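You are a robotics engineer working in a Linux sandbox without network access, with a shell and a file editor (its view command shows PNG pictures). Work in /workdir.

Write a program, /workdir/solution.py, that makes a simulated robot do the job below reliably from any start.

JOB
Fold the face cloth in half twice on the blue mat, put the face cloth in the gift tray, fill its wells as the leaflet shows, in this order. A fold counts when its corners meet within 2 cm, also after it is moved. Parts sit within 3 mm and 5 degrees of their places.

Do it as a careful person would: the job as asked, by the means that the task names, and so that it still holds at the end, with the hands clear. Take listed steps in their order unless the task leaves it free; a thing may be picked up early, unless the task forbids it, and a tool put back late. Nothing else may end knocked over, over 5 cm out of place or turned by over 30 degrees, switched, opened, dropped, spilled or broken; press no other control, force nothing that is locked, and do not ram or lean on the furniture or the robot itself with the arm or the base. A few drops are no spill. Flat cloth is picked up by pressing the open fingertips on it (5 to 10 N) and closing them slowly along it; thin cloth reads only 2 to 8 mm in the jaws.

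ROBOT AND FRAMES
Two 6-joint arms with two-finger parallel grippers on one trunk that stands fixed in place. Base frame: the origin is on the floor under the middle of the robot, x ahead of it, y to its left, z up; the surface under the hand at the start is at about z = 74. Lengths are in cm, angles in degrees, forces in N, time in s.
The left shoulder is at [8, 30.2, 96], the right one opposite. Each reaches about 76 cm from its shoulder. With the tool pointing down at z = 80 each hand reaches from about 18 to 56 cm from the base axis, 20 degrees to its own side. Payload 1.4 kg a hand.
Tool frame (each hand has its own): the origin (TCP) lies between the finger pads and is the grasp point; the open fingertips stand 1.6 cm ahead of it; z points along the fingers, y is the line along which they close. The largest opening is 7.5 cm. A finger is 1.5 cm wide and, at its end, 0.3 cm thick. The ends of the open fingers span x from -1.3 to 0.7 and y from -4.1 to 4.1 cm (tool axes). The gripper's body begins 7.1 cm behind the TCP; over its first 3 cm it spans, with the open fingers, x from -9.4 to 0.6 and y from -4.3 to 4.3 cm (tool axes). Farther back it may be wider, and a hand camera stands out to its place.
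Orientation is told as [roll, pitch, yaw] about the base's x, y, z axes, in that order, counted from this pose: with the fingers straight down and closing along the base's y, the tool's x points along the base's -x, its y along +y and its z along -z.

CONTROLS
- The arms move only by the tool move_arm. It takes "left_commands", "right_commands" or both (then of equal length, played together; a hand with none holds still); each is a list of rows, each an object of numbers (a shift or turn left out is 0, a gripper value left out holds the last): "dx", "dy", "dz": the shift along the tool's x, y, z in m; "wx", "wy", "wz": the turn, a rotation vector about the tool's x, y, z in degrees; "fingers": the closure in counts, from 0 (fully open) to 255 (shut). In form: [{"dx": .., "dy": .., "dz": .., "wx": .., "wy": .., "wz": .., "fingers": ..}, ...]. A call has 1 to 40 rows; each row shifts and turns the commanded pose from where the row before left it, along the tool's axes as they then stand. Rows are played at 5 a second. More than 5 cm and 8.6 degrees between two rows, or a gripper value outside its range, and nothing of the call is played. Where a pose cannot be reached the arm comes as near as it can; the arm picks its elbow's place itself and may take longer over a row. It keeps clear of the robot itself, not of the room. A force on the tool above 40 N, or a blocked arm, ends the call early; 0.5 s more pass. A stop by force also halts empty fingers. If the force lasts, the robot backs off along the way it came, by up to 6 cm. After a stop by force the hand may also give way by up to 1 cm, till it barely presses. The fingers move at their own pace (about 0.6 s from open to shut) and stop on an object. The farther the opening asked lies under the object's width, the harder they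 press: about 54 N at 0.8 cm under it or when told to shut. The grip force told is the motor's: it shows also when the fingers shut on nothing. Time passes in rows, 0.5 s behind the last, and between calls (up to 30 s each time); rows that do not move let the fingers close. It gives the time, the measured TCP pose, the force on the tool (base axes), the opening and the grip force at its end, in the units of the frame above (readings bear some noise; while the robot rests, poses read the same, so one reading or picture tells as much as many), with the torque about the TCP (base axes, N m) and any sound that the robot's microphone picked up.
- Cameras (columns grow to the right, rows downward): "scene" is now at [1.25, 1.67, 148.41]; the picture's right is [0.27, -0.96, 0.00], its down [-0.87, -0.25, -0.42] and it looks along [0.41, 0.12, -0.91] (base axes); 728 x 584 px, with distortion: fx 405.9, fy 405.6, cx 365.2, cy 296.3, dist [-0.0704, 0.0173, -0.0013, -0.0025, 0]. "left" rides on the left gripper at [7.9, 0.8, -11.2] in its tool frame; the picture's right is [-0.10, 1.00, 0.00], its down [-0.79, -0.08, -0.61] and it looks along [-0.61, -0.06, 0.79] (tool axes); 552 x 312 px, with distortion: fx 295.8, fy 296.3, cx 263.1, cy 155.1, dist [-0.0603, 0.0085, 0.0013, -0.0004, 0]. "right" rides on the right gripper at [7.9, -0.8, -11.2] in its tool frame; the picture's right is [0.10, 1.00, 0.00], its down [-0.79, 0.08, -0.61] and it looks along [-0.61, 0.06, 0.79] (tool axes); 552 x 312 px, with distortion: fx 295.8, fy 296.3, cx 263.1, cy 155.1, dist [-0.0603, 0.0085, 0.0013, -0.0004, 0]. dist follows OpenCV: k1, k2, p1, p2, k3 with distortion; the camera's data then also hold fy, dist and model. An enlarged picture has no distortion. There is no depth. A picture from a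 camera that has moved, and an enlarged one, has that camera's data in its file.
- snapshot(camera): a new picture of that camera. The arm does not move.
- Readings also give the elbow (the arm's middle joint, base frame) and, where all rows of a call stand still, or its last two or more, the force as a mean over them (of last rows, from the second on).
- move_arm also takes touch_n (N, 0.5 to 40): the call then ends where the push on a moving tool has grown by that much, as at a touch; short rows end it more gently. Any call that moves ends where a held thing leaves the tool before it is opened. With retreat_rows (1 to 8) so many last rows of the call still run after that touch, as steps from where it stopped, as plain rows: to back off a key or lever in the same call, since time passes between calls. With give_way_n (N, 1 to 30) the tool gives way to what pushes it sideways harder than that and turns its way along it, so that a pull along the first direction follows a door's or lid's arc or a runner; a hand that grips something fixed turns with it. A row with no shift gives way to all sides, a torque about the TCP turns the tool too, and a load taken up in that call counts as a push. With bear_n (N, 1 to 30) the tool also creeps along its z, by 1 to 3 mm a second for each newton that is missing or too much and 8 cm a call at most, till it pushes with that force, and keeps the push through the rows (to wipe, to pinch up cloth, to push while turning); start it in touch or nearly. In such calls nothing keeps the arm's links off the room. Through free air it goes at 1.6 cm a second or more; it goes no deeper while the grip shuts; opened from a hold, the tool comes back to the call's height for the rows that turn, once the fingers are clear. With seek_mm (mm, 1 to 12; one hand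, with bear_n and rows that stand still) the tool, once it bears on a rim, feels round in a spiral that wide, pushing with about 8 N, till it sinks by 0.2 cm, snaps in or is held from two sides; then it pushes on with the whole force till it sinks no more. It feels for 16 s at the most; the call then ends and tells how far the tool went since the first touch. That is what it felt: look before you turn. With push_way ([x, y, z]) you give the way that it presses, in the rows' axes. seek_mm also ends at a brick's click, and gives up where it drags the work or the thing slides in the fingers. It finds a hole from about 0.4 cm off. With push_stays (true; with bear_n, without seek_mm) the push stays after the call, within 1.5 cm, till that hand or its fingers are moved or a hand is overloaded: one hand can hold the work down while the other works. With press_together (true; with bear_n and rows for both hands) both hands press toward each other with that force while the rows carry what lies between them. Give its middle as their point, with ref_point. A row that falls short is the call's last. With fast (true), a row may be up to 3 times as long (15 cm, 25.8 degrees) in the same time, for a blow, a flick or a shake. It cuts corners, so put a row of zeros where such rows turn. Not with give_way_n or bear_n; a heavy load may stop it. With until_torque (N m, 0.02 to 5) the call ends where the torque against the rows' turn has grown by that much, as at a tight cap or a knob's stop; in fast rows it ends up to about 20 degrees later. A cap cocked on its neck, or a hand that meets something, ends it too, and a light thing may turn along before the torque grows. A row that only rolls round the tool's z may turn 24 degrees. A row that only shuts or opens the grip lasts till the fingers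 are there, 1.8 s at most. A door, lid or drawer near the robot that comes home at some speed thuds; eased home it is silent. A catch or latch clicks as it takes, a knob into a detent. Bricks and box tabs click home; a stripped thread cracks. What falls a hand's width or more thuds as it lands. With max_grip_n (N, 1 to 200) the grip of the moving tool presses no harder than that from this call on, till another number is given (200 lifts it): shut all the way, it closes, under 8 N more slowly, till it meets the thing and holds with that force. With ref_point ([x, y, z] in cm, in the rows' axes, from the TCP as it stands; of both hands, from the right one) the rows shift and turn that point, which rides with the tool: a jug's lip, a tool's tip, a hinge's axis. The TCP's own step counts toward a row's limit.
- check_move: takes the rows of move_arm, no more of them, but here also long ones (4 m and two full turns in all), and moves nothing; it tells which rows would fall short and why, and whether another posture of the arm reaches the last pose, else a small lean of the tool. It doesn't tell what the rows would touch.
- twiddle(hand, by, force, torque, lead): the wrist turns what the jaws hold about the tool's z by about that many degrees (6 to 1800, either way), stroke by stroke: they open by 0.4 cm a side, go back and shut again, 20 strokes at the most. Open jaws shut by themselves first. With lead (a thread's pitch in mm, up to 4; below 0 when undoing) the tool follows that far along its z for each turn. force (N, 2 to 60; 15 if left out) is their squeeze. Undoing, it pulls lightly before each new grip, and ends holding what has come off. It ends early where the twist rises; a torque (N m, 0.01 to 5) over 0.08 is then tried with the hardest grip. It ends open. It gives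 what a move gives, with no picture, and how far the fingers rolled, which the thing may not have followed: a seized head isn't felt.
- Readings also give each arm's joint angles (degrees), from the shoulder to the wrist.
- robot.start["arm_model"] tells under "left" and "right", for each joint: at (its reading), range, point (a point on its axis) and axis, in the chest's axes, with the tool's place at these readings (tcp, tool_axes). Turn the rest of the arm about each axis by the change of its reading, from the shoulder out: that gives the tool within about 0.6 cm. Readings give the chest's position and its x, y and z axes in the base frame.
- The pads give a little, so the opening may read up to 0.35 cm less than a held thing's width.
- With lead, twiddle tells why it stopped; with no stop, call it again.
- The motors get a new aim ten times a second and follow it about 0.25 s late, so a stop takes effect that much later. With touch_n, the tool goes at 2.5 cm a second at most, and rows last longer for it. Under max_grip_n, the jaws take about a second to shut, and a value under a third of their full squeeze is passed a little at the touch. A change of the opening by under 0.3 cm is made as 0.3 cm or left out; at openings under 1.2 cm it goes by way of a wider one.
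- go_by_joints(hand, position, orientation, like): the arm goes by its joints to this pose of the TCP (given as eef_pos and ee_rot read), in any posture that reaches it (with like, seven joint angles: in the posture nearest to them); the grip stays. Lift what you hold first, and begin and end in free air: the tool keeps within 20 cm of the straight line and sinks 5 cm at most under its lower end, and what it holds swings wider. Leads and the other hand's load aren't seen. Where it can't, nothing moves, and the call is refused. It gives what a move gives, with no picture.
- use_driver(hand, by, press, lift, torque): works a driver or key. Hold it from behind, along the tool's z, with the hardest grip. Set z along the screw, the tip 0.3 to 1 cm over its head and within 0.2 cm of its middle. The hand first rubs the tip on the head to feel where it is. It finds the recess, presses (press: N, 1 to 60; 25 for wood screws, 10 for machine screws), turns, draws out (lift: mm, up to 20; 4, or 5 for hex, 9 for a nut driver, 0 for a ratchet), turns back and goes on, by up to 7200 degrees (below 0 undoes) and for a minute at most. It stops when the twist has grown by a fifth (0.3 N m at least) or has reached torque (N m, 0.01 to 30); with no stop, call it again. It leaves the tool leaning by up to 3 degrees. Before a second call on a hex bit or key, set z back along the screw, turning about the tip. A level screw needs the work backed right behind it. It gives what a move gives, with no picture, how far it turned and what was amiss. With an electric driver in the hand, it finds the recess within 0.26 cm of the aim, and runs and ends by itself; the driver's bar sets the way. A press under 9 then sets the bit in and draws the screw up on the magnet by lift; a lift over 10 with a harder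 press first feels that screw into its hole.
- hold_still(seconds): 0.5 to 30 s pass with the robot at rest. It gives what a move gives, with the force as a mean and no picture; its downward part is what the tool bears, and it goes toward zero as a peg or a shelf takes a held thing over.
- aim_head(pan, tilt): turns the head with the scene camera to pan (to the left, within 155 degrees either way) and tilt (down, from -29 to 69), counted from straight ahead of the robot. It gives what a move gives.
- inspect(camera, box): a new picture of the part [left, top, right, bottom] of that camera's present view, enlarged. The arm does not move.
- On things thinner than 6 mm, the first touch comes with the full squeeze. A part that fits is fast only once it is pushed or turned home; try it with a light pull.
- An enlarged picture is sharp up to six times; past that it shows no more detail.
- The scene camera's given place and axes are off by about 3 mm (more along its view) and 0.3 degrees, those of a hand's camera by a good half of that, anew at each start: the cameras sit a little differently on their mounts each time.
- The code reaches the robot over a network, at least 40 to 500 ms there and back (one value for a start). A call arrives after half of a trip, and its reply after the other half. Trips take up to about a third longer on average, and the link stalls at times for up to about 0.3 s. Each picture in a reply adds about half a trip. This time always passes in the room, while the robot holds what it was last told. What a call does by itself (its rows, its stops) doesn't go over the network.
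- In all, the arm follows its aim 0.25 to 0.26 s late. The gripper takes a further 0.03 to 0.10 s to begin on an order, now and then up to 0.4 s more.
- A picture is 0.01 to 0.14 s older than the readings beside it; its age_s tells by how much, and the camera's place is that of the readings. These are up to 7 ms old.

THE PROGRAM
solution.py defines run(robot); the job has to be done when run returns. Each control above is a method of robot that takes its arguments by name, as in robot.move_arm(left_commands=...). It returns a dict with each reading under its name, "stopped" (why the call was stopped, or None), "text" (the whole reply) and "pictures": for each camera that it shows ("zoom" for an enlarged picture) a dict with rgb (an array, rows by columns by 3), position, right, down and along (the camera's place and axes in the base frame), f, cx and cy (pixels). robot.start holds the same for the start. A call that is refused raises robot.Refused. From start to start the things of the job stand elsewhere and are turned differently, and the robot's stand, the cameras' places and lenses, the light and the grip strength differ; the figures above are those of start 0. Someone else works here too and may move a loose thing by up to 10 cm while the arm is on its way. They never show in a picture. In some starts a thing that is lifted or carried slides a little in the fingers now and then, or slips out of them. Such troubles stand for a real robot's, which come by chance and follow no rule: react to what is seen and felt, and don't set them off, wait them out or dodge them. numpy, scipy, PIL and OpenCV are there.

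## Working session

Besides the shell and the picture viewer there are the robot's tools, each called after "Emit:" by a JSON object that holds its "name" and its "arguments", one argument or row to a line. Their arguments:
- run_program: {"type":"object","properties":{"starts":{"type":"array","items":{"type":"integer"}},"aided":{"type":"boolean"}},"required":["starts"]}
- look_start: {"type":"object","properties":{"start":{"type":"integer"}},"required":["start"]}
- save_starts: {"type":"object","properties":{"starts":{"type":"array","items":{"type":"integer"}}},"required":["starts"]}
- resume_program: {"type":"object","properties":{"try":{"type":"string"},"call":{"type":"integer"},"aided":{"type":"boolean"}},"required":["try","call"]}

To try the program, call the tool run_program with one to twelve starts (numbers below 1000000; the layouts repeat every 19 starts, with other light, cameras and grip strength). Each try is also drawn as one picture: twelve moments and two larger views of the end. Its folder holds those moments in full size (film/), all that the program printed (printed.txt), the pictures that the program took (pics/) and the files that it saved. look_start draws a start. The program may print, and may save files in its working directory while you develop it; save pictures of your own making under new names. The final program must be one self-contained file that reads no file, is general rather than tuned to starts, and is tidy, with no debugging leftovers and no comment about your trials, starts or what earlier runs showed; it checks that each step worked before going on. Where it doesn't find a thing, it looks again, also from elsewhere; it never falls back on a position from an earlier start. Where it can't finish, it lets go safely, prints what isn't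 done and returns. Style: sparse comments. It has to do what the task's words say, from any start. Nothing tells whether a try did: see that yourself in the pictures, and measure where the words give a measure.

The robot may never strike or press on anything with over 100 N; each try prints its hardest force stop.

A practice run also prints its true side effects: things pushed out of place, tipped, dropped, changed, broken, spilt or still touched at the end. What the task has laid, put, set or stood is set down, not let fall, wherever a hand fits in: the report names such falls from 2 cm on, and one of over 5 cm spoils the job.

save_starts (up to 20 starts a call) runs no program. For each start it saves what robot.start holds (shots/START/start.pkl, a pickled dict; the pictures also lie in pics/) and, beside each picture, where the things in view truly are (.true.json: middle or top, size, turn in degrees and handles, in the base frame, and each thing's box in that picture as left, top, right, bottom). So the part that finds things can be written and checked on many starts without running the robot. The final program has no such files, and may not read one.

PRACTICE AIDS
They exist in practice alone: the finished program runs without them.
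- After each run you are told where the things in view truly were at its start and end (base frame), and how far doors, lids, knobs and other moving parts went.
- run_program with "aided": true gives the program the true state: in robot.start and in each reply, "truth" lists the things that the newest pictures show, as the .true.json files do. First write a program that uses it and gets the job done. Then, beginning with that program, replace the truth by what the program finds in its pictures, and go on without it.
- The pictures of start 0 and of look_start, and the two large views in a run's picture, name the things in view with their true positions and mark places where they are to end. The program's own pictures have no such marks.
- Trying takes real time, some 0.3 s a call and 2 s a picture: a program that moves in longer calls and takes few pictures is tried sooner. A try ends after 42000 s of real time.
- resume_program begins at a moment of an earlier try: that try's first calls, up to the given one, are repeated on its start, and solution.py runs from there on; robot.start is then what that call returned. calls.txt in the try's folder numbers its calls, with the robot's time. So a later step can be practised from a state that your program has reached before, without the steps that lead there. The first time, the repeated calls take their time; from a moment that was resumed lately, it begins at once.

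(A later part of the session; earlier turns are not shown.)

```bash
cd /workdir && cat src/k_pack.py; cat exp/glog.py
```

```text
PAD = np.array([-0.3, 0.0, 0.9])
YAWS = np.arange(0.0, 360.0, 15.0)


def turns_left(R):
    """By how many quarter turns a good with these axes is from standing upright."""
    return int(round(1 - R[2, 2]))


class Grip:
    """The fingers on a good that lies level with these axes; p and R are the good's pose in the tool's axes."""

    def __init__(self, good, axes, yaw, lean):
        self.good, self.yaw, self.lean = good, yaw, lean
        self.R = grip_axes(yaw, lean).T @ axes
        self.p = PAD - self.R[:, 2] * good.handle * (turns_left(axes) < 2)
        self.width = good.extent(self.R[1])
        self.opening = min(self.width + 1.8, 7.5)
        self.cost = abs(lean - 10) / 100 + self.width / 20

    @property
    def points(self):
        return self.good.corners @ self.R.T + self.p

    def tool(self, p, R):
        """The tool's pose when the good has this one."""
        R = R @ self.R.T
        return p - R @ self.p, R

    def leans(self):
        """The leans at which the good can be set down, each with its axes there at no yaw."""
        leans = [lean for lean in self.lean + np.array([0, -90, 90]) if abs(lean) < 65]
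        return [(lean, self.good.levelled(grip_axes(0, lean) @ self.R)) for lean in leans]


def grips_on(good, axes):
    upright = abs(axes[2, 2]) > 0.9
    yaws = YAWS if good.round and upright else heading(axes[:, 0 if upright else 2]) + 90 * np.arange(4)
    grips = [Grip(good, axes, yaw, lean) for yaw in yaws for lean in (range(-20, 41, 10) if upright else range(-45, 51, 5))]
    return [grip for grip in grips if grip.width < 6.8 and (good.name != 'brush' or abs(grip.R[1, 2]) < 0.5 or not upright)]


class Planner:
    """Chooses a good's next move: into its well, or to a spot on the mat from which it gets nearer to that."""
    ENOUGH = 0.25

    def __init__(self, worker, good, failed=()):
        self.worker, self.room, self.good, self.failed, self.known = worker, worker.room, good, failed, {}
        spots = at(grid(np.arange(max(26, worker.mat_front + 6), 49, 3.0), np.arange(-12, 46, 3.0)), MAT_Z)
        gaps = self.room.gap(spots[:, None], but=[good.name], far=9.0)
        costs = dist(spots[:, :2], (34, 8)) / 40 - gaps / 6
        chosen = np.argsort(costs)[:36]
        chosen = chosen[gaps[chosen] > min(5.5, gaps.max() - 0.5)]
        self.spots, self.costs = spots[chosen], (costs[chosen] - costs.min()) / 2

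    def ease(self, hand, p, R, opening, back):
        return np.minimum(*(self.room.ease(hand, q, R, opening, [self.good.name]) for q in (p, p + back))).clip(max=1.0)

    def at_pick(self, hand, grips, found):
        p, R = map(np.array, zip(*(grip.tool(found.p, found.R) for grip in grips)))
        ease = np.zeros(len(grips))
        for opening in {grip.opening for grip in grips}:
            some = np.array([grip.opening == opening for grip in grips])
            ease[some] = self.ease(hand, p[some] + UP * 0.2, R[some], opening, -Packer.HOVER * R[some, :, 2])
        return ease - abs(R[:, 2, 1]) / 2

    def on_mat(self, hand, grip, lean, axes):
        """For each spot and yaw of the tool, how well the good is set down or picked up there."""
        height = self.good.extent(axes[2]) / 2 - (grip_axes(0, lean) @ grip.p)[2]
        key = hand, lean, round(height, 1)
            p, R = np.repeat(self.spots + UP * height, len(YAWS), 0), np.tile(grip_axes(YAWS, lean), (len(self.spots), 1, 1))
            self.known[key] = self.ease(hand, p + UP * 0.2, R, 7.0, -Packer.HOVER * R[..., 2]).reshape(-1, len(YAWS))

    def at_well(self, hand, grip):
        """How well the good goes into its well in this grip, and its best axes there."""
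        seat, axes = seated(self.good, self.worker.tray), grip.leans()[0][1]
        yaws = YAWS if self.good.round else heading(seat.R[:, 0]) - heading(axes[:, 0]) + np.array([0, 180])
        key = hand, grip.lean, grip.width, self.good.round or round(yaws[0]) % 360
            p, R = grip.tool(seat.p, turn(UP, yaws) @ axes)
            ease = np.minimum(self.ease(hand, p + UP * 0.7, R, grip.width + 0.8, 3.5 * UP) + 0.3, hand.margin(p, R) / 8)
            self.known[key] = ease.clip(max=1.0) + np.minimum(hand.margin(p, R), 40) / 400 - 0.1
        return self.known[key].max(), turn(UP, yaws[self.known[key].argmax()]) @ axes

    def onward(self, axes):
        """For each spot and each turn of the good there, how well its next step forward can be done."""
        key = tuple((axes[:, 2] if self.good.round else axes.ravel()).round().astype(int))
            best = np.full((len(self.spots), len(YAWS)), -1.0)
            for hand, grip in product(self.worker.hands, grips_on(self.good, axes)):
                goals = [self.on_mat(hand, grip, *down).max() for down in grip.leans() if turns_left(down[1]) < turns_left(axes)]
                goal = self.at_well(hand, grip)[0] if turns_left(axes) == 0 else max(goals, default=0)
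                if goal > 0:
                    here = np.roll(self.on_mat(hand, grip, grip.lean, axes), -round(grip.yaw / 15), 1)
                    best = np.maximum(best, np.minimum(here, goal) - grip.cost / 2)
            self.known[key] = best

    def moves(self, hand, grip, pick, direct):
        """Where the good can go in this grip: value, fit, hand, grip, place and axes; no place means its well."""
        turns = turns_left(grip.leans()[0][1])
        if direct and turns == 0:
            ease, axes = self.at_well(hand, grip)
            fit = min(pick, ease)
            yield fit + 0.1 * (pick + ease) + 3 * (fit > 2 * self.ENOUGH) - grip.cost, fit, hand, grip, None, axes
        for lean, axes in grip.leans():
            if turns_left(axes) <= turns:
                fit = np.minimum(pick, self.on_mat(hand, grip, lean, axes))
                value = fit + np.minimum(self.onward(axes), 0.8) - self.costs[:, None] - abs(wrap(YAWS - grip.yaw)) / 900 - grip.cost - 1
                value += (fit > self.ENOUGH) * (turns - turns_left(axes)) * 1.5
                i, j = np.unravel_index(value.argmax(), value.shape)
                yield value[i, j], fit[i, j], hand, grip, self.spots[i] + UP * self.good.extent(axes[2]) / 2, turn(UP, YAWS[j]) @ axes

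    def choose(self, moves):
        def worth(move):
            value, _, hand, grip = move[:4]
            return value - 0.3 * sum(hand is h and grip.width == g.width and abs(grip.lean - g.lean) <= 10 for h, g in self.failed)
        moves = [move for move in moves if move[1] > 0.05]
        if not moves:
            raise Mishap('the %s is out of reach' % self.good.name)
        self.best = max(moves, key=worth)
        return self.best[2:]

    def plan(self, found):
        level = self.good.levelled(found.R)
        grips, flat = grips_on(self.good, level), tilt_of(found.R @ level.T) < 6
        return self.choose(move for hand in self.worker.hands for grip, pick in zip(grips, self.at_pick(hand, grips, found))
                           if pick > 0 for move in self.moves(hand, grip, pick, flat))


class Packer:
    """Takes the goods to their wells."""
    HOVER = 6.0
    ASIDE = {'left': (15, 30, 88.5), 'right': (-25, 30, 88.5)}
    DEPTH = Tray.FOAM - Tray.FLOOR
    # Where a good is tried, in mm ahead and aside; the hand's camera is least sure along its view.
    FEELERS = ((-1, 0), (-3.5, 0), (1.5, 0), (-2, 2), (-2, -2), (-6, 0), (-4.5, 2), (-4.5, -2), (0.5, 2), (0.5, -2),
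               (4, 0), (-7, 2), (-7, -2), (3, 2), (3, -2))

    def __init__(self, worker):
        self.worker, self.room, self.failed = worker, worker.room, []

    def pick(self, hand, grip, found):
        w = self.worker
        p, R = grip.tool(found.p, found.R)
        w.jaws([hand], grip.opening)
        w.travel(hand, p - R[:, 2] * self.HOVER, R)
        seen = found
        for back, reach, blurs in ((3.5, 0.5, COARSE), (1.8, 0.2, ())):
            view, before = w.snap(hand), seen
            sight = Sight(view, w.mat, found.p, w.fingers_in(view, hand))
            seen = free_fit(sight, before, np.eye(3), np.array([reach, reach, 0.05, 1, 1, 2]), blurs + FINE)
            self.note('pick', hand, view, seen, before)
            if seen.score < 0.62 or dist(seen.p, before.p) > 3 * reach:
                raise Mishap('the %s is not where it was' % found.good.name)
            p = grip.tool(seen.p, found.R)[0]
            w.go(hand, p - R[:, 2] * back, R, step=2)
            w.settle([hand], 0.15, 1)
        w.go(hand, p, step=1)
        w.settle([hand], 0.15, 2)
        w.jaws([hand], 0, max_grip_n=30 if found.good.round else 48)
        if abs(hand.opening + 0.1 - grip.width) > 0.5:
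            raise Mishap('the fingers did not close on the %s' % found.good.name)
        grip.p = grip.p + hand.R.T @ (p - hand.p) * [1, 0, 1]
        hand.load = grip
        w.lose(found.good, p)

    def note(self, *a):
        pass

    def feel(self, hand, view):
        """Finds how the good sits in the fingers."""
        w, grip = self.worker, hand.load
        held = Found(grip.good, hand.p + hand.R @ grip.p, hand.R @ grip.R)
        sight = Sight(view, w.mat, held.p, w.fingers_in(view, hand))
        ray, across = unit(held.p - view.pos), hand.R[:, 1]
        seen = free_fit(sight, held, np.c_[np.cross(across, ray), across, ray], np.array([0.2, 0.08, 0.4, 0.2, 0.4, 0.3]), FINE)
        self.note('feel', hand, view, seen, held)
        grip.p, grip.R = hand.R.T @ (seen.p - hand.p), hand.R.T @ seen.R
        return seen

    def bear(self, hand, force, rows, **options):
        self.worker.stay(hand, rows, bear_n=force, push_way=(hand.R.T @ -UP).tolist(), **options)

    def release(self, hand, spare):
        w, width = self.worker, hand.load.width
        w.jaws([hand], min(width + spare, 7.5))
        hand.load = None
        hand.resync()
        w.go(hand, hand.p - unit(hand.R[:, 2] - UP) * self.HOVER, step=2)

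    def set_down(self, hand, p, R):
        w, grip = self.worker, hand.load
        w.travel(hand, *grip.tool(p + UP * 1.5, R))
        self.feel(hand, w.snap(hand))
        w.go(hand, *grip.tool(p + UP * 0.4, R), step=1)
        w.settle([hand], 0.2, 1)
        self.bear(hand, 4, 6)
        found = Found(grip.good, at(hand.p + hand.R @ grip.p, p[2]), R)
        self.release(hand, 1.8)
        w.place(found)

    def sight_well(self, hand, R):
        """Brings the good over its well; gives the tool's pose with the good seated, as the hand's camera sees both."""
        w, grip = self.worker, hand.load
        seat, drift = seated(grip.good, w.tray).p, np.zeros(6)
        w.travel(hand, *grip.tool(seat + UP * (self.DEPTH + 2.8), R))
        for prior, height in (((0.6, 0.4), 1.4), ((0.25, 0.15), 0.6)):
            view = w.snap(hand)
            held = self.feel(hand, view)
            hidden = cover(view.shifted(drift), w.others(grip.good) + w.cloth_solid(w.tray), 4)
            hidden |= w.fingers_in(view, hand) | cover(view, [held.solid()], 2)
            placed = place_camera(view.shifted(drift), w.tray, hidden, prior)
            if placed is None:
                raise Mishap('the tray is not where it was')
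            drift = drift + placed[0]
            back = from_rotvec(-drift[:3])
            goal = Found(grip.good, view.pos + back @ (seat - view.pos - drift[3:]), back @ R)
            self.note('well', hand, view, goal, held)
            p, axes = grip.tool(goal.p, goal.R)
            self.lower(hand, p + UP * (self.DEPTH + height), axes)
        return p, axes

    def lower(self, hand, p, R):
        """The joints' friction acts alike only on the way down, so each correction comes from above."""
        hand.resync()
        self.worker.move({hand: [(p + UP * 0.7, R), (p, R)]}, step=0.5)
        if dist(hand.p, p) > 1.5:
            raise Mishap('the well is out of reach')

    def try_well(self, hand, p, R, rim):
        """Lets the good down at this pose of the tool; gives how far above that it comes to rest."""
        for _ in range(4):
            if dist(hand.p[:2], p[:2]) < 0.08 and hand.p[2] > p[2] + rim + 0.2:
                break
            self.lower(hand, p + UP * (rim + 0.6), R)
        self.bear(hand, 5, 8)
        return hand.p[2] - p[2]

    def insert(self, hand, R):
        """Feels round the well till the good sinks in; the fingertips may then stand on the foam."""
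        p, R = self.sight_well(hand, R)
        tips = (finger_points(hand.opening) @ R.T + p)[:, 2].min()
        sunk, heights = 0.45 + np.clip(MAT_Z + Tray.FOAM - tips, 0, 0.3), [self.DEPTH]
        for shift in at(self.FEELERS, 0) / 10 @ turn(UP, heading(-R[:, 0])).T:
            rim = np.median(heights)
            heights.append(self.try_well(hand, p + shift, R, rim))
            if heights[-1] < max(sunk, rim - 0.85):
                return self.release(hand, 0.8)
        raise Mishap('the %s did not go into its well' % hand.load.good.name)

    def check_seated(self, good):
        """Looks whether the good stands in its well; if not, it counts as loose again."""
        w, seat = self.worker, seated(good, self.worker.tray)
        nearer = [solid for solid in w.others(good) if dist(solid.mean(0), w.view.pos) < dist(seat.p, w.view.pos)]
        sight = w.sight(w.zoom(w.view, seat.solid(), 12), seat.p, nearer + w.cloth_solid(w.tray), MAT_Z + Tray.FOAM)
        inside = free_fit(sight, seat, seat.R, np.array([0.1, 0.1, 0.03, 0.5, 0.5, 1.5]), FINE)
        amiss = free_fit(sight, seat, seat.R, np.array([0.5, 0.5, 0.5, 8, 8, 8]), COARSE + FINE)
        self.note('seat', None, sight.view, inside, amiss)
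        w.packed = [other for other in w.packed if other is not good]
        if inside.score < max(0.7, amiss.score - 0.15) or dist(inside.p, seat.p) > 0.36:
            w.lose(good, seat.p)
            if amiss.score > 0.9:
                w.place(amiss)
            raise Mishap('the %s does not sit in its well' % good.name)
        w.packed.append(good)
        w.place(seat)

    def onward(self, hand, direct):
        planner = Planner(self.worker, hand.load.good)
        return planner.choose(planner.moves(hand, hand.load, 1.0, direct))[2:]

    def deliver(self, hand, p, R):
        w, grip = self.worker, hand.load
        if p is not None:
            self.set_down(hand, p, R)
            return w.park(hand)
        self.failed.append((hand, grip))
        self.insert(hand, R)
        w.park(hand)
        w.find_tray()
        self.check_seated(grip.good)

    def step(self, good):
        """Makes the good's next move. One that did not go in is set down for a new grip, unless the tray was moved."""
        w = self.worker
        for hand in w.hands:
            if hand.load:
                return self.deliver(hand, *self.onward(hand, w.tray_moved()))
        w.survey()
        if good.name not in w.found:
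            raise Mishap('the %s is not to be seen' % good.name)
        found = w.close_look(w.found[good.name])
        if dist(found.p, seated(good, w.tray).p) < 0.4 and tilt_of(found.R) < 8:
            return w.packed.append(good)
        try:
            hand, grip, p, R = Planner(w, good, self.failed).plan(found)
            self.failed.append((hand, grip))
            self.pick(hand, grip, found)
            self.failed.pop()
        except Mishap:
            w.doubt(found)
            raise
        self.deliver(hand, p, R)

    def back_off(self):
        """Gets the hands out of the way after a mishap; a good that is still held goes aside, out of the tray's sight line."""
        w = self.worker
        for hand in w.hands:
            hand.resync()
            if hand.load and hand.opening > hand.load.width - 0.6:
                w.go(hand, hand.p + UP * 3)
                w.travel(hand, *hand.kin.pose(np.r_[self.ASIDE[hand.name], hand.kin.polar(hand.p, hand.R)[3:]]))
            elif not w.parked(hand):
                if hand.load:
                    w.lose(hand.load.good, hand.p)
                hand.load = None
                w.jaws([hand], min(7.5, hand.opening + 1.5), may_stop=True)
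                w.go(hand, hand.p - unit(hand.R[:, 2] - UP) * self.HOVER, step=2, may_stop=True)
                w.park(hand)

    def pack(self, good):
        self.failed = []
        persist(lambda: self.step(good), self.back_off, lambda: good in self.worker.packed, 14)

    def fill_wells(self):
        """Packs the goods in order, and looks at them all once more at the end."""
        w = self.worker
        for _ in range(3):
            for good in w.goods:
                if good not in w.packed:
                    self.pack(good)
            for good in w.goods[:-1]:
                with suppress(Mishap):
                    self.check_seated(good)
            if len(w.packed) == len(w.goods):
                return
        raise Mishap('the goods do not stay in their wells')

    def put_away(self):
        """Sets a good that is still held down on the mat."""
        for hand in self.worker.hands:
            if hand.load:
                self.set_down(hand, *self.onward(hand, False))

NAMES = dict(tin='balm tin', fizzer='bath fizzer', bottle='bath oil bottle', brush='nail brush', soap='lilac soap')
TRUE_WELL = {k: v.mean(0) for k, v in Tray.WELLS.items()}


def true_good(name):
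    t, tr = STATE['truth'].get(NAMES[name]), STATE['truth'].get('gift tray')
    if not t:
        return ''
    c = np.array(t['centre'], float)
    loc = (c - tr['centre']) @ turn(UP, tr['yaw'] + 90)
    off = loc[:2] - TRUE_WELL[name]
    return '%s t%s y%s' % (c, t['tilt'], t['yaw']) + (' WELL%s' % (10 * off).round().astype(int)) * int(abs(off).max() < 3) + ' (old)' * (t['time'] < STATE['time'] - 1)


def note_good(self, what, hand, view, seen, before):
    if what == 'seat':
        seat = seated(seen.good, self.worker.tray)
        log('    seat', seen.good.name, 'in %.2f (%.1f) free %.2f d%s t%.0f' % (seen.score, 10 * dist(seen.p, seat.p), before.score, (10 * (before.p - seat.p)).round().astype(int), tilt_of(before.R)), true_good(seen.good.name))
        hand = self.worker.left
    else:
        log('   ', what, 'd%s r%s s%.2f' % ((10 * (seen.p - before.p) @ (hand.R if what == 'feel' else np.eye(3))).round().astype(int),
            (to_rotvec(seen.R @ before.R.T) @ hand.R).round().astype(int), seen.score), true_good(seen.good.name))
    im, g = view.rgb.copy(), seen.good
    eye = (view.pos - seen.p) @ seen.R
    a, b = (((eye - g.points) * n).sum(-1) > 0 for n in (g.one, g.other))
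    for q in view.project(g.points[np.where(g.smooth, a ^ b, a | b)] @ seen.R.T + seen.p):
        cv2.circle(im, tuple(np.round(q * 8).astype(int)), 8, (255, 0, 0), -1, cv2.LINE_AA, 3)
    STATE['n'] = STATE.get('n', 0) + 1
    if what != 'well':
        cv2.imwrite('g%03d_%s_%s.png' % (STATE['n'], what, g.name), im[..., ::-1])
        pickle.dump(dict(view=view.__dict__, p=hand.p, R=hand.R, o=hand.opening, mat=self.worker.mat, name=g.name, before=(before.p, before.R),
                         seen=(seen.p, seen.R), truth=STATE['truth'], tray=self.worker.tray.pose), open('g%03d_%s.pkl' % (STATE['n'], what), 'wb'))


Packer.note = note_good
_plan = Planner.plan


def plan(self, found):
    STATE['good'] = found.good.name
    out = _plan(self, found)
    log('PLAN', found.good.name, found.p, 'tilt %.0f s%.2f' % (tilt_of(found.R), found.score), true_good(found.good.name), '->', out[0].name, 'yaw %.0f lean %d w%.1f fit %.1f' % (out[1].yaw, out[1].lean, out[1].width, self.best[1]), out[2])
    return out


Planner.plan = plan
_print = print


def print(*a, **k):
    if not k:
        log('PRINT', *a)
    _print(*a, **k)

_cloth = cloth
cloth = lambda: true_good(STATE['good']) if STATE.get('good') else _cloth()
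_pc = place_camera


def place_camera(*a):
    out = _pc(*a)
    log('    tray', out and 'x%s sd%s' % (out[0], (10 * np.sqrt(np.diag(out[1]))).round(1)))
    return out
```

```bash
cd /workdir && cat tools/t78.py && python3 tools/t78.py 032 033 034
```

```text
"""second fold: flap and landing"""
import sys,glob,subprocess,re,numpy as np
np.set_printoptions(precision=1,suppress=True,linewidth=200)
g=lambda l:np.array(re.findall(r'\((\S+) (\S+) (\S+)\)',l),float)
for r in sorted(sum((glob.glob('data/r%s_*'%n) for n in sys.argv[1:]),[])):
    L=subprocess.run(['python3','tools/t67.py',r],capture_output=True,text=True).stdout.strip().split('\n')
    side=L[0].split()[3];S=[l for l in L if 'sighted' in l];L=[l for l in L[1:] if re.match(r' ?\d+r',l)]
    o=[float(re.search(r' o(\S+)',l)[1]) for l in L]
    p=[n for n,l in enumerate(L) if l.startswith('10r') and o[n]<1.5 and o[n-1]>4][-1]
    k=[n for n in range(p,len(L)) if o[n]>4][0]
    a,b,c,d,e=g(L[p-1]),g(L[p]),g(L[k-1]),g(L[k]),g(L[-1])
    raw=open(r+'/log.txt').read();raw=raw[raw.index('== fold_once'):raw.index('== fold_twice')]
    s=re.findall(r'sighted \w+ (\S+) .* lean (\S+)',raw);on=re.search(r'onto_end (\S+)',raw)
    print(r[-7:],side.rjust(2),L[0][4],'lean',s[-1][1].rjust(3),'n',len(s),'sight',s[-1][0].rjust(5),'depth %.1f'%(a[0,1]+2.43-a[4,1]),'flap %.1f'%(27.7-(b[1,1]-b[0,1]-0.35)),'drag %4.1f'%(b[1,1]-a[1,1]),'o%.2f'%o[p+1],
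      'onto',on[1].rjust(5) if on else '','hand %.1f z%.1f'%(c[0,1]-c[2,1],c[0,2]),'held %4.1f %4.1f'%tuple(c[3:,1]-c[0,1]),'open %4.1f %4.1f'%tuple(d[3:,1]-c[0,1]),'land %.1f %.1f'%tuple(e[3:,1]-c[0,1]),'err %4.1f'%((e[3,1]+e[4,1]-e[1,1]-e[2,1])/2),'sum %.1f'%(e[3,1]-e[4,1]+e[2,1]-e[1,1]),L[-1][-5:])
032_152  1 l lean   0 n 1 sight  0.68 depth 3.1 flap 3.6 drag -0.1 o0.59 onto  hand -3.8 z4.4 held  1.7 -1.7 open  2.7  1.7 land 3.2 2.5 err -0.4 sum 2.0 t77.3
032_153  1 l lean   0 n 1 sight  0.59 depth 3.6 flap 3.9 drag -0.2 o0.70 onto  hand -3.4 z4.5 held  2.0 -0.5 open  3.2  2.0 land 3.7 2.3 err -0.0 sum 2.1 t77.4
032_154  1 l lean   0 n 1 sight  0.50 depth 3.9 flap 4.5 drag -0.1 o0.72 onto  hand -3.4 z4.4 held  1.2 -2.6 open  2.8  1.5 land 3.4 2.3 err  0.1 sum 2.4 t77.3
032_155  1 l lean  15 n 1 sight  1.16 depth 3.0 flap 3.8 drag -0.4 o0.61 onto  hand -3.3 z4.6 held  2.1 -1.4 open  3.3  1.3 land 4.5 3.0 err  0.8 sum 2.4 t77.4
032_156  1 l lean   0 n 1 sight  0.64 depth 3.7 flap 3.9 drag  0.0 o0.67 onto  hand -2.8 z4.7 held  1.6 -2.0 open  2.4  1.5 land 2.9 2.2 err  0.2 sum 1.6 t77.2
032_157  1 l lean   0 n 1 sight  0.68 depth 4.0 flap 4.4 drag -0.0 o0.62 onto  hand -3.0 z4.5 held  1.4 -2.8 open  2.1  1.3 land 2.3 1.9 err -0.5 sum 1.5 t77.4
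032_160  1 l lean  15 n 1 sight  0.78 depth 3.8 flap 4.4 drag  0.0 o0.67 onto  hand -3.0 z4.6 held  1.5 -2.7 open  2.3  1.2 land 3.1 2.0 err  0.0 sum 2.0 t77.1
032_162  1 l lean  15 n 1 sight  0.71 depth 3.3 flap 3.6 drag -0.2 o0.73 onto  hand -3.8 z4.3 held  1.1 -2.7 open  2.5  1.1 land 3.0 2.5 err -0.6 sum 1.6 t77.0
032_164  1 l lean   0 n 1 sight  1.34 depth 3.3 flap 3.9 drag -0.3 o0.81 onto  hand -2.0 z4.5 held  2.0  1.0 open  3.0  2.3 land 3.4 2.5 err  1.6 sum 2.3 t77.1
032_165  1 l lean  15 n 1 sight  0.66 depth 3.8 flap 4.4 drag  0.0 o0.67 onto  hand -3.6 z4.5 held  1.3 -2.5 open  2.3  0.9 land 3.2 2.5 err -0.1 sum 2.2 t77.2
032_167  1 l lean   0 n 1 sight  0.77 depth 3.6 flap 4.3 drag -0.1 o0.60 onto  hand -3.2 z4.5 held  1.9 -3.3 open  2.8  1.7 land 3.3 2.2 err -0.1 sum 2.1 t77.1
032_170  1 l lean  15 n 2 sight -0.48 depth 3.8 flap 4.8 drag  0.0 o0.68 onto  hand -3.4 z4.5 held  1.7 -2.3 open  2.9  1.3 land 4.0 2.7 err  0.3 sum 2.2 t77.1
033_171  1 l lean   0 n 1 sight  0.65 depth 3.5 flap 4.0 drag -0.1 o0.63 onto -0.45 hand -3.5 z4.6 held  0.9 -2.7 open  2.4  1.4 land 3.0 2.4 err -0.6 sum 1.0 t77.2
033_173  1 l lean   0 n 1 sight  0.59 depth 4.0 flap 4.6 drag -0.2 o0.72 onto -0.06 hand -3.0 z4.6 held  1.1 -2.3 open  2.4  1.2 land 3.2 2.2 err  0.3 sum 2.1 t77.3
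033_175  1 l lean  15 n 1 sight  0.49 depth 3.6 flap 4.2 drag  0.0 o0.67 onto  0.09 hand -3.0 z4.5 held  1.5 -3.0 open  2.4  0.9 land 3.4 2.5 err  0.3 sum 1.8 t77.2
033_176  1 l lean   0 n 1 sight  0.58 depth 3.7 flap 4.3 drag -0.1 o0.59 onto -0.33 hand -3.4 z4.7 held  2.1 -2.0 open  2.8  1.6 land 3.8 2.4 err  0.2 sum 2.3 t77.1
033_177  1 l lean   0 n 2 sight -0.68 depth 3.5 flap 4.6 drag  0.0 o0.68 onto -0.19 hand -3.7 z4.9 held -0.2 -1.2 open  3.6  1.6 land 4.3 2.6 err  0.1 sum 2.4 t77.5
033_179  1 l lean  15 n 1 sight  0.70 depth 3.6 flap 4.3 drag -0.1 o0.67 onto -0.06 hand -2.9 z4.5 held  1.3 -2.8 open  2.5  0.8 land 3.5 2.3 err  0.4 sum 2.1 t77.3
033_181  1 l lean   0 n 1 sight  0.69 depth 4.2 flap 4.6 drag -0.2 o0.70 onto  0.02 hand -2.6 z4.5 held  1.2 -3.0 open  2.4  1.2 land 3.1 1.9 err  0.4 sum 2.3 t77.2
033_183  1 l lean   0 n 2 sight -0.31 depth 3.6 flap 4.2 drag  0.0 o0.73 onto -0.57 hand -3.3 z4.5 held  2.1 -2.6 open  2.8  1.6 land 3.6 2.1 err  0.1 sum 2.6 t77.2
033_184  1 l lean  15 n 1 sight  0.54 depth 3.1 flap 3.6 drag -0.3 o0.67 onto -0.17 hand -3.7 z4.6 held  1.3 -2.4 open  2.4  1.3 land 3.7 2.6 err -0.2 sum 1.8 t77.2
033_186  1 l lean   0 n 1 sight  1.08 depth 3.0 flap 3.7 drag -0.1 o0.74 onto -0.48 hand -3.9 z4.5 held  3.3 -1.2 open  3.8  2.5 land 4.2 2.9 err  0.0 sum 2.0 t77.0
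033_187 -1 l lean   0 n 1 sight -0.08 depth 4.3 flap 4.6 drag -0.4 o0.73 onto  0.41 hand -2.4 z4.6 held  1.5 -2.5 open  2.5  0.5 land 2.9 2.5 err  0.8 sum 1.4 t77.8
033_189  1 l lean  15 n 1 sight  0.65 depth 3.7 flap 4.1 drag -0.1 o0.68 onto -0.42 hand -3.4 z4.5 held  1.6 -2.6 open  2.7  1.6 land 3.6 2.6 err -0.1 sum 1.5 t77.1
034_190  1 l lean   0 n 1 sight  none depth 4.3 flap 4.7 drag -0.8 o0.70 onto -1.02 hand -4.3 z4.5 held -0.9 -1.7 open  3.6 -0.6 land 6.6 5.9 err  2.5 sum 1.6 t76.9
034_191  1 l lean -15 n 2 sight -0.60 depth 3.9 flap 4.3 drag  0.2 o0.77 onto -0.26 hand -3.7 z4.6 held  0.5 -0.5 open  3.1  0.6 land 3.8 1.3 err -1.2 sum 2.5 t77.8
034_193  1 l lean  30 n 1 sight  0.60 depth 3.5 flap 4.5 drag -0.1 o0.72 onto  0.04 hand -3.4 z4.5 held  0.5 -2.7 open  2.3  0.1 land 3.7 2.1 err -0.1 sum 2.4 t78.5
034_194  1 l lean  15 n 3 sight -0.50 depth 3.4 flap 4.2 drag  0.0 o0.59 onto -0.50 hand -3.5 z4.7 held -0.1 -1.3 open  3.1  1.4 land 4.0 2.5 err -0.0 sum 2.1 t77.3
034_197  1 l lean   0 n 3 sight -0.20 depth 3.3 flap 4.2 drag  0.0 o0.70 onto -0.13 hand -3.5 z4.6 held  1.3 -2.2 open  3.5  1.8 land 4.0 2.6 err  0.1 sum 2.0 t77.0
034_198  1 l lean   0 n 1 sight  0.79 depth 2.9 flap 3.4 drag -0.1 o0.76 onto -0.37 hand -4.1 z4.6 held -0.1 -1.4 open  3.7  2.4 land 4.5 2.9 err -0.0 sum 2.3 t77.1
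034_199  1 l lean   0 n 1 sight  0.72 depth 2.8 flap 3.1 drag -0.2 o0.66 onto -0.25 hand -4.0 z4.5 held  3.6  0.6 open  4.3  3.1 land 4.8 3.7 err  0.6 sum 1.9 t77.2
034_201 -1 l lean   0 n 1 sight  0.11 depth 3.2 flap 3.4 drag -0.3 o0.65 onto  0.29 hand -3.3 z4.5 held  2.8 -2.1 open  3.6  2.2 land 3.8 3.5 err  1.1 sum 1.5 t77.5
034_204  1 l lean   0 n 1 sight  0.72 depth 3.7 flap 3.9 drag  0.0 o0.68 onto -0.10 hand -3.5 z4.7 held  1.5 -1.7 open  2.6  1.8 land 3.0 2.8 err  0.0 sum 1.5 t77.1
034_206 -1 l lean   0 n 1 sight -0.04 depth 3.4 flap 3.9 drag -0.4 o0.64 onto  0.05 hand -3.0 z4.5 held  2.8 -2.4 open  3.5  1.2 land 4.0 3.4 err  1.2 sum 1.7 t77.7
034_207  1 l lean   0 n 3 sight -0.08 depth 3.7 flap 4.7 drag  0.0 o0.70 onto -0.69 hand -3.4 z4.5 held -0.8 -4.1 open  3.0  1.6 land 3.2 1.9 err -0.4 sum 2.1 t77.1
034_208  1 l lean   0 n 3 sight  none depth 6.1 flap 6.7 drag -0.8 o0.76 onto -0.07 hand 0.2 z4.5 held -2.6 -3.3 open -1.0 -2.3 land 0.3 -1.6 err -0.0 sum 2.7 t78.9
```

```bash
cd /workdir && grep -h "##\|landed" data/r034_*/log.txt | sed 's#/ *[0-9]* # #' | cut -c1-170 | head -130
```

```text
 190 ## hold left 0 [1.8]
 190 ## start (0.0 0.0 0.4) (0.6 0.9 0.8) (0.3 3.3 1.1) (0.9 2.6 1.8) max 3.3 t76.9
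 230 ## V0,1.2 (0.0 0.0 0.3) (0.3 0.6 0.5) (-0.5 2.6 0.6) (-0.4 1.6 1.5) max 2.7 t77.3
 230    landed [-1.   1.1 -0.4]
 260 ## V0,2.4 (0.0 0.0 0.3) (0.4 0.7 0.7) (-0.4 2.6 0.7) (-0.2 1.6 1.5) max 2.6 t77.4
 260    landed [-3.   0.5 -0.3]
 290 ## V-20,1.2 (0.0 0.0 0.3) (0.4 0.7 0.8) (0.2 2.9 0.5) (0.1 1.9 1.6) max 2.9 t77.5
 290    landed [-3.1  0.7 -0.3]
 320 ## V-20,2.2 (0.0 0.0 0.3) (0.1 0.2 0.9) (0.4 3.0 0.5) (0.6 2.2 1.6) max 3.0 t77.6
 320    landed [-3.2  0.6 -0.2]
 212 ## hold left 0 [1.8]
 212 ## start (0.0 0.0 0.4) (0.3 -0.0 0.9) (-0.2 0.1 2.0) (0.1 -2.4 2.9) max 2.5 t77.8
 249 ## V-20,1.2 (0.0 0.0 0.3) (0.1 0.4 0.8) (-0.6 -0.2 1.3) (-0.1 -2.1 1.8) max 2.5 t77.4
 249    landed [-2.5  1.5 -0.6]
 281 ## V-20,2.2 (0.0 0.0 0.3) (0.1 0.6 0.8) (-0.2 -0.2 1.5) (0.6 -2.1 1.9) max 2.7 t77.4
 281    landed [-2.9  1.2 -0.5]
 308 ## V0,1.2 (0.0 0.0 0.3) (0.0 0.5 0.8) (-0.9 -0.5 1.4) (-0.1 -2.7 1.8) max 3.2 t77.2
 308    landed [-2.2  0.2 -0.6]
 333 ## V0,2.4 (0.0 0.0 0.3) (0.2 0.3 0.9) (-0.6 -0.6 1.5) (0.1 -2.8 1.7) max 3.1 t77.2
 333    landed [-2.9 -0.  -0.6]
 192 ## hold right 15 [1.3]
 192 ## start (0.0 0.0 0.4) (0.6 0.8 1.0) (1.2 1.0 1.9) (1.1 -0.6 2.9) max 1.6 t78.5
 225 ## V-20,1.2 (0.0 0.0 0.3) (0.3 0.5 0.8) (0.5 0.4 1.6) (0.9 -1.4 2.5) max 2.0 t77.1
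 225    landed [-4.5  1.4 -0.3]
 253 ## V-20,2.2 (0.0 0.0 0.3) (0.2 0.6 0.8) (0.5 0.3 1.5) (0.9 -1.0 2.5) max 1.7 t77.1
 253    landed [-3.4  0.2 -0.3]
 280 ## V0,1.2 (0.0 0.0 0.3) (0.1 0.9 0.8) (0.4 0.5 1.5) (0.5 -0.8 2.4) max 1.7 t77.0
 280    landed [-2.4 -0.1 -0.4]
 305 ## V0,2.4 (0.0 0.0 0.3) (0.2 1.1 0.9) (0.3 0.5 1.5) (0.5 -1.0 2.3) max 2.1 t77.1
 305    landed [-3.5  0.1 -0.4]
 256 ## hold left 0 [1.4]
 256 ## start (0.0 0.0 0.3) (0.1 0.6 0.9) (-0.1 1.0 1.8) (0.8 -0.5 2.6) max 1.7 t77.3
 296 ## V0,1.2 (0.0 0.0 0.3) (1.0 1.2 0.8) (-0.0 1.1 0.9) (-0.2 -0.2 2.4) max 1.8 t77.5
 296    landed [ 0.   0.1 -0.4]
 323 ## V0,2.4 (0.0 0.0 0.3) (0.2 -0.1 0.9) (-0.9 -0.7 1.3) (-0.7 -2.6 2.0) max 2.7 t77.6
 323    landed [-3.3  1.3 -0.4]
 351 ## V-20,1.2 (0.0 0.0 0.4) (0.4 -0.3 0.9) (-0.6 -0.8 1.4) (-0.6 -2.9 1.8) max 2.9 t77.7
 351    landed [-2.  -0.5 -0.4]
 380 ## V-20,2.2 (0.0 0.0 0.4) (0.5 -0.4 0.9) (-0.7 -1.1 1.5) (-0.5 -3.2 2.0) max 3.2 t77.9
 380    landed [-2.4 -0.3 -0.3]
 255 ## hold left 0 [1.8]
 255 ## start (0.0 0.0 0.3) (-0.3 0.6 0.9) (-0.0 1.1 1.8) (0.0 -0.3 2.6) max 1.4 t77.0
 302 ## V0,1.2 (0.0 0.0 0.3) (-0.0 0.3 0.9) (0.5 0.6 1.6) (0.3 -1.0 2.3) max 1.6 t76.9
 302    landed [-2.2  0.8 -0.2]
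 335 ## V0,2.4 (0.0 0.0 0.3) (0.1 0.4 0.9) (0.8 0.7 1.6) (0.8 -1.0 2.3) max 1.7 t77.0
 335    landed [-3.   0.8 -0.2]
 369 ## V-20,1.2 (0.0 0.0 0.4) (0.2 0.5 0.9) (1.3 1.0 1.7) (1.2 -0.6 2.3) max 1.6 t76.9
 369    landed [-2.1  0.  -0.1]
 403 ## V-20,2.2 (0.0 0.0 0.5) (0.6 0.5 0.8) (1.4 1.2 1.6) (1.7 -0.5 2.3) max 1.8 t77.1
 403    landed [-3.1  0.5 -0.2]
 183 ## hold left 0 [1.4]
 183 ## start (0.0 0.0 0.4) (0.5 0.7 1.0) (0.5 1.0 2.1) (0.8 -0.5 2.7) max 1.6 t77.1
 219 ## V0,1.2 (0.0 0.0 0.3) (0.3 0.7 0.7) (0.2 0.9 1.5) (0.1 -0.8 2.5) max 1.7 t76.9
 219    landed [-1.3  1.1 -0.4]
 246 ## V0,2.4 (0.0 0.0 0.3) (0.2 0.9 0.7) (0.4 1.2 1.5) (0.9 -0.6 2.4) max 1.8 t76.8
 246    landed [-4.   1.9 -0.4]
 196 ## hold left -15 [1.8]
 196 ## start (0.0 0.0 0.3) (0.0 0.8 0.9) (0.6 1.6 1.6) (1.3 0.5 2.4) max 1.7 t77.2
 232 ## V0,1.2 (0.0 0.0 0.3) (-0.5 0.6 0.8) (-0.8 1.0 1.4) (-0.8 -0.4 2.1) max 1.4 t77.0
 232    landed [-0.8 -0.1 -0.2]
 260 ## V0,2.4 (0.0 0.0 0.3) (0.1 1.1 0.9) (0.3 1.3 1.5) (0.5 -0.2 2.1) max 1.5 t76.9
 260    landed [-3.7  1.  -0.1]
 288 ## V-20,1.2 (0.0 0.0 0.3) (0.7 1.5 0.8) (0.7 1.6 1.5) (0.9 0.2 2.0) max 1.7 t77.3
 288    landed [-2.1 -0.2 -0.2]
 318 ## V-20,2.2 (0.0 0.0 0.3) (0.6 1.6 0.8) (0.6 1.5 1.5) (1.2 0.3 2.0) max 1.7 t77.2
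 318    landed [-4.   0.8 -0.2]
 198 ## hold left 0 [1.8]
 198 ## start (0.0 0.0 0.3) (0.8 1.2 0.6) (0.2 1.8 1.2) (0.5 1.5 2.4) max 1.8 t77.5
 235 ## V-20,1.2 (0.0 0.0 0.3) (0.7 1.9 0.4) (-0.4 1.8 0.7) (-0.2 1.4 1.7) max 2.0 t77.1
 235    landed [-2.5 -1.6 -0.5]
 265 ## V-20,2.2 (0.0 0.0 0.3) (1.4 2.5 0.3) (0.8 2.3 0.8) (0.5 1.6 1.9) max 2.9 t77.3
 265    landed [-3.2  0.2 -0.4]
 294 ## V0,1.2 (0.0 0.0 0.3) (0.2 1.8 0.7) (-0.6 1.5 0.8) (-0.9 0.7 1.7) max 1.8 t77.7
 294    landed [-1.3 -0.2 -0.3]
 321 ## V0,2.4 (0.0 0.0 0.6) (1.3 3.2 0.3) (0.8 2.8 0.9) (1.0 2.0 2.0) max 3.5 t76.8
 321    landed [-4.5 -0.8 -0.3]
 232 ## hold left 0 [1.4]
 232 ## start (0.0 0.0 0.5) (0.9 1.2 1.0) (0.4 0.8 1.6) (1.1 0.5 2.6) max 1.5 t77.1
 281 ## V-20,1.2 (0.0 0.0 0.3) (0.8 1.2 0.9) (-0.3 0.3 1.1) (-0.1 -0.4 2.4) max 1.9 t77.5
 281    landed [-2.2  0.9 -0.3]
 318 ## V-20,2.2 (0.0 0.0 0.5) (1.7 1.8 0.6) (0.3 0.7 1.2) (0.5 -0.3 1.7) max 2.4 t77.5
 318    landed [-3.4  0.1 -0.6]
 358 ## V0,1.2 (0.0 0.0 0.3) (1.4 2.0 0.6) (-0.5 0.5 0.9) (-0.1 -0.5 1.5) max 2.9 t77.5
 358    landed [-1.7  0.  -0.7]
 393 ## V0,2.4 (0.0 0.0 0.4) (0.9 1.4 0.8) (-0.7 0.1 1.1) (-0.6 -1.2 1.4) max 3.0 t77.3
 393    landed [-3.7 -0.  -0.6]
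 185 ## hold left 0 [1.8]
 185 ## start (0.0 0.0 0.3) (1.0 1.1 0.6) (0.3 2.1 1.0) (0.9 1.5 2.5) max 2.1 t77.7
 220 ## V0,1.2 (0.0 0.0 0.3) (0.8 1.4 0.7) (-0.5 2.2 0.6) (-0.5 1.4 1.6) max 2.3 t77.2
 220    landed [-1.1 -0.3 -0.4]
 245 ## V0,2.4 (0.0 0.0 0.3) (1.2 2.2 0.5) (-0.3 2.3 0.6) (-0.3 1.4 1.7) max 2.5 t77.2
 245    landed [-3.  -0.4 -0.4]
 271 ## V-20,1.2 (0.0 0.0 0.3) (0.8 2.1 0.6) (-0.5 2.2 0.7) (-0.8 1.0 1.9) max 2.3 t77.2
 271    landed [-2.2  0.  -0.3]
 300 ## V-20,2.2 (0.0 0.0 0.3) (1.2 2.4 0.9) (0.0 2.3 1.0) (-0.3 0.9 2.3) max 2.7 t77.3
 300    landed [-3.6  0.   0. ]
 209 ## hold left 0 [1.6]
 209 ## start (0.0 0.0 0.4) (0.6 0.7 0.8) (-0.5 0.7 1.7) (-0.3 -0.7 2.7) max 1.7 t77.1
 249 ## V-20,1.2 (0.0 0.0 0.3) (0.9 0.5 0.9) (-0.6 0.2 1.1) (-0.6 -1.4 2.0) max 2.4 t77.2
 249    landed [-0.8  0.  -0.4]
 276 ## V-20,2.2 (0.0 0.0 0.3) (0.8 0.7 0.8) (-0.7 -0.1 1.0) (-0.3 -1.8 2.1) max 2.7 t77.1
 276    landed [-2.5  0.8 -0.4]
 303 ## V0,1.2 (0.0 0.0 0.3) (0.9 1.2 0.7) (-0.8 0.5 0.7) (-0.6 -1.1 1.7) max 2.8 t77.1
 303    landed [-0.1 -0.3 -0.7]
 328 ## V0,2.4 (0.0 0.0 0.3) (1.1 1.4 0.8) (-0.8 0.2 0.9) (-0.4 -1.5 1.8) max 3.2 t77.0
 328    landed [-2.2  0.8 -0.6]
 222 ## hold left 0 [1.1]
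 222 ## start (0.0 0.0 0.4) (0.4 0.9 1.1) (0.7 1.4 3.7) (1.4 -0.4 2.8) max 2.0 t78.9
 290 ## V-20,1.2 (0.0 0.0 0.3) (0.0 1.1 0.5) (-0.3 5.2 4.7) (0.6 0.2 3.1) max 5.2 t78.7
 290    landed [-2.1 -0.5  0.2]
 317 ## V-20,2.2 (0.0 0.0 0.4) (-1.3 7.1 0.3) (-4.6 14.1 2.3) (-4.4 13.0 1.9) max 7.7 t78.4
 317    landed [-3.4 -2.2 -1. ]
 346 ## V0,1.2 (0.0 0.0 0.4) (-1.6 6.3 0.4) (-2.1 12.8 0.8) (-1.2 11.9 1.1) max 11.9 t76.9
 346    landed [-1.3 -0.5 -1.8]
 373 ## V0,2.4 (0.0 0.0 0.4) (-1.7 5.9 0.4) (-2.8 12.1 0.3) (-2.0 11.1 0.9) max 11.3 t77.0
 373    landed [-1.6  0.3 -2. ]
```

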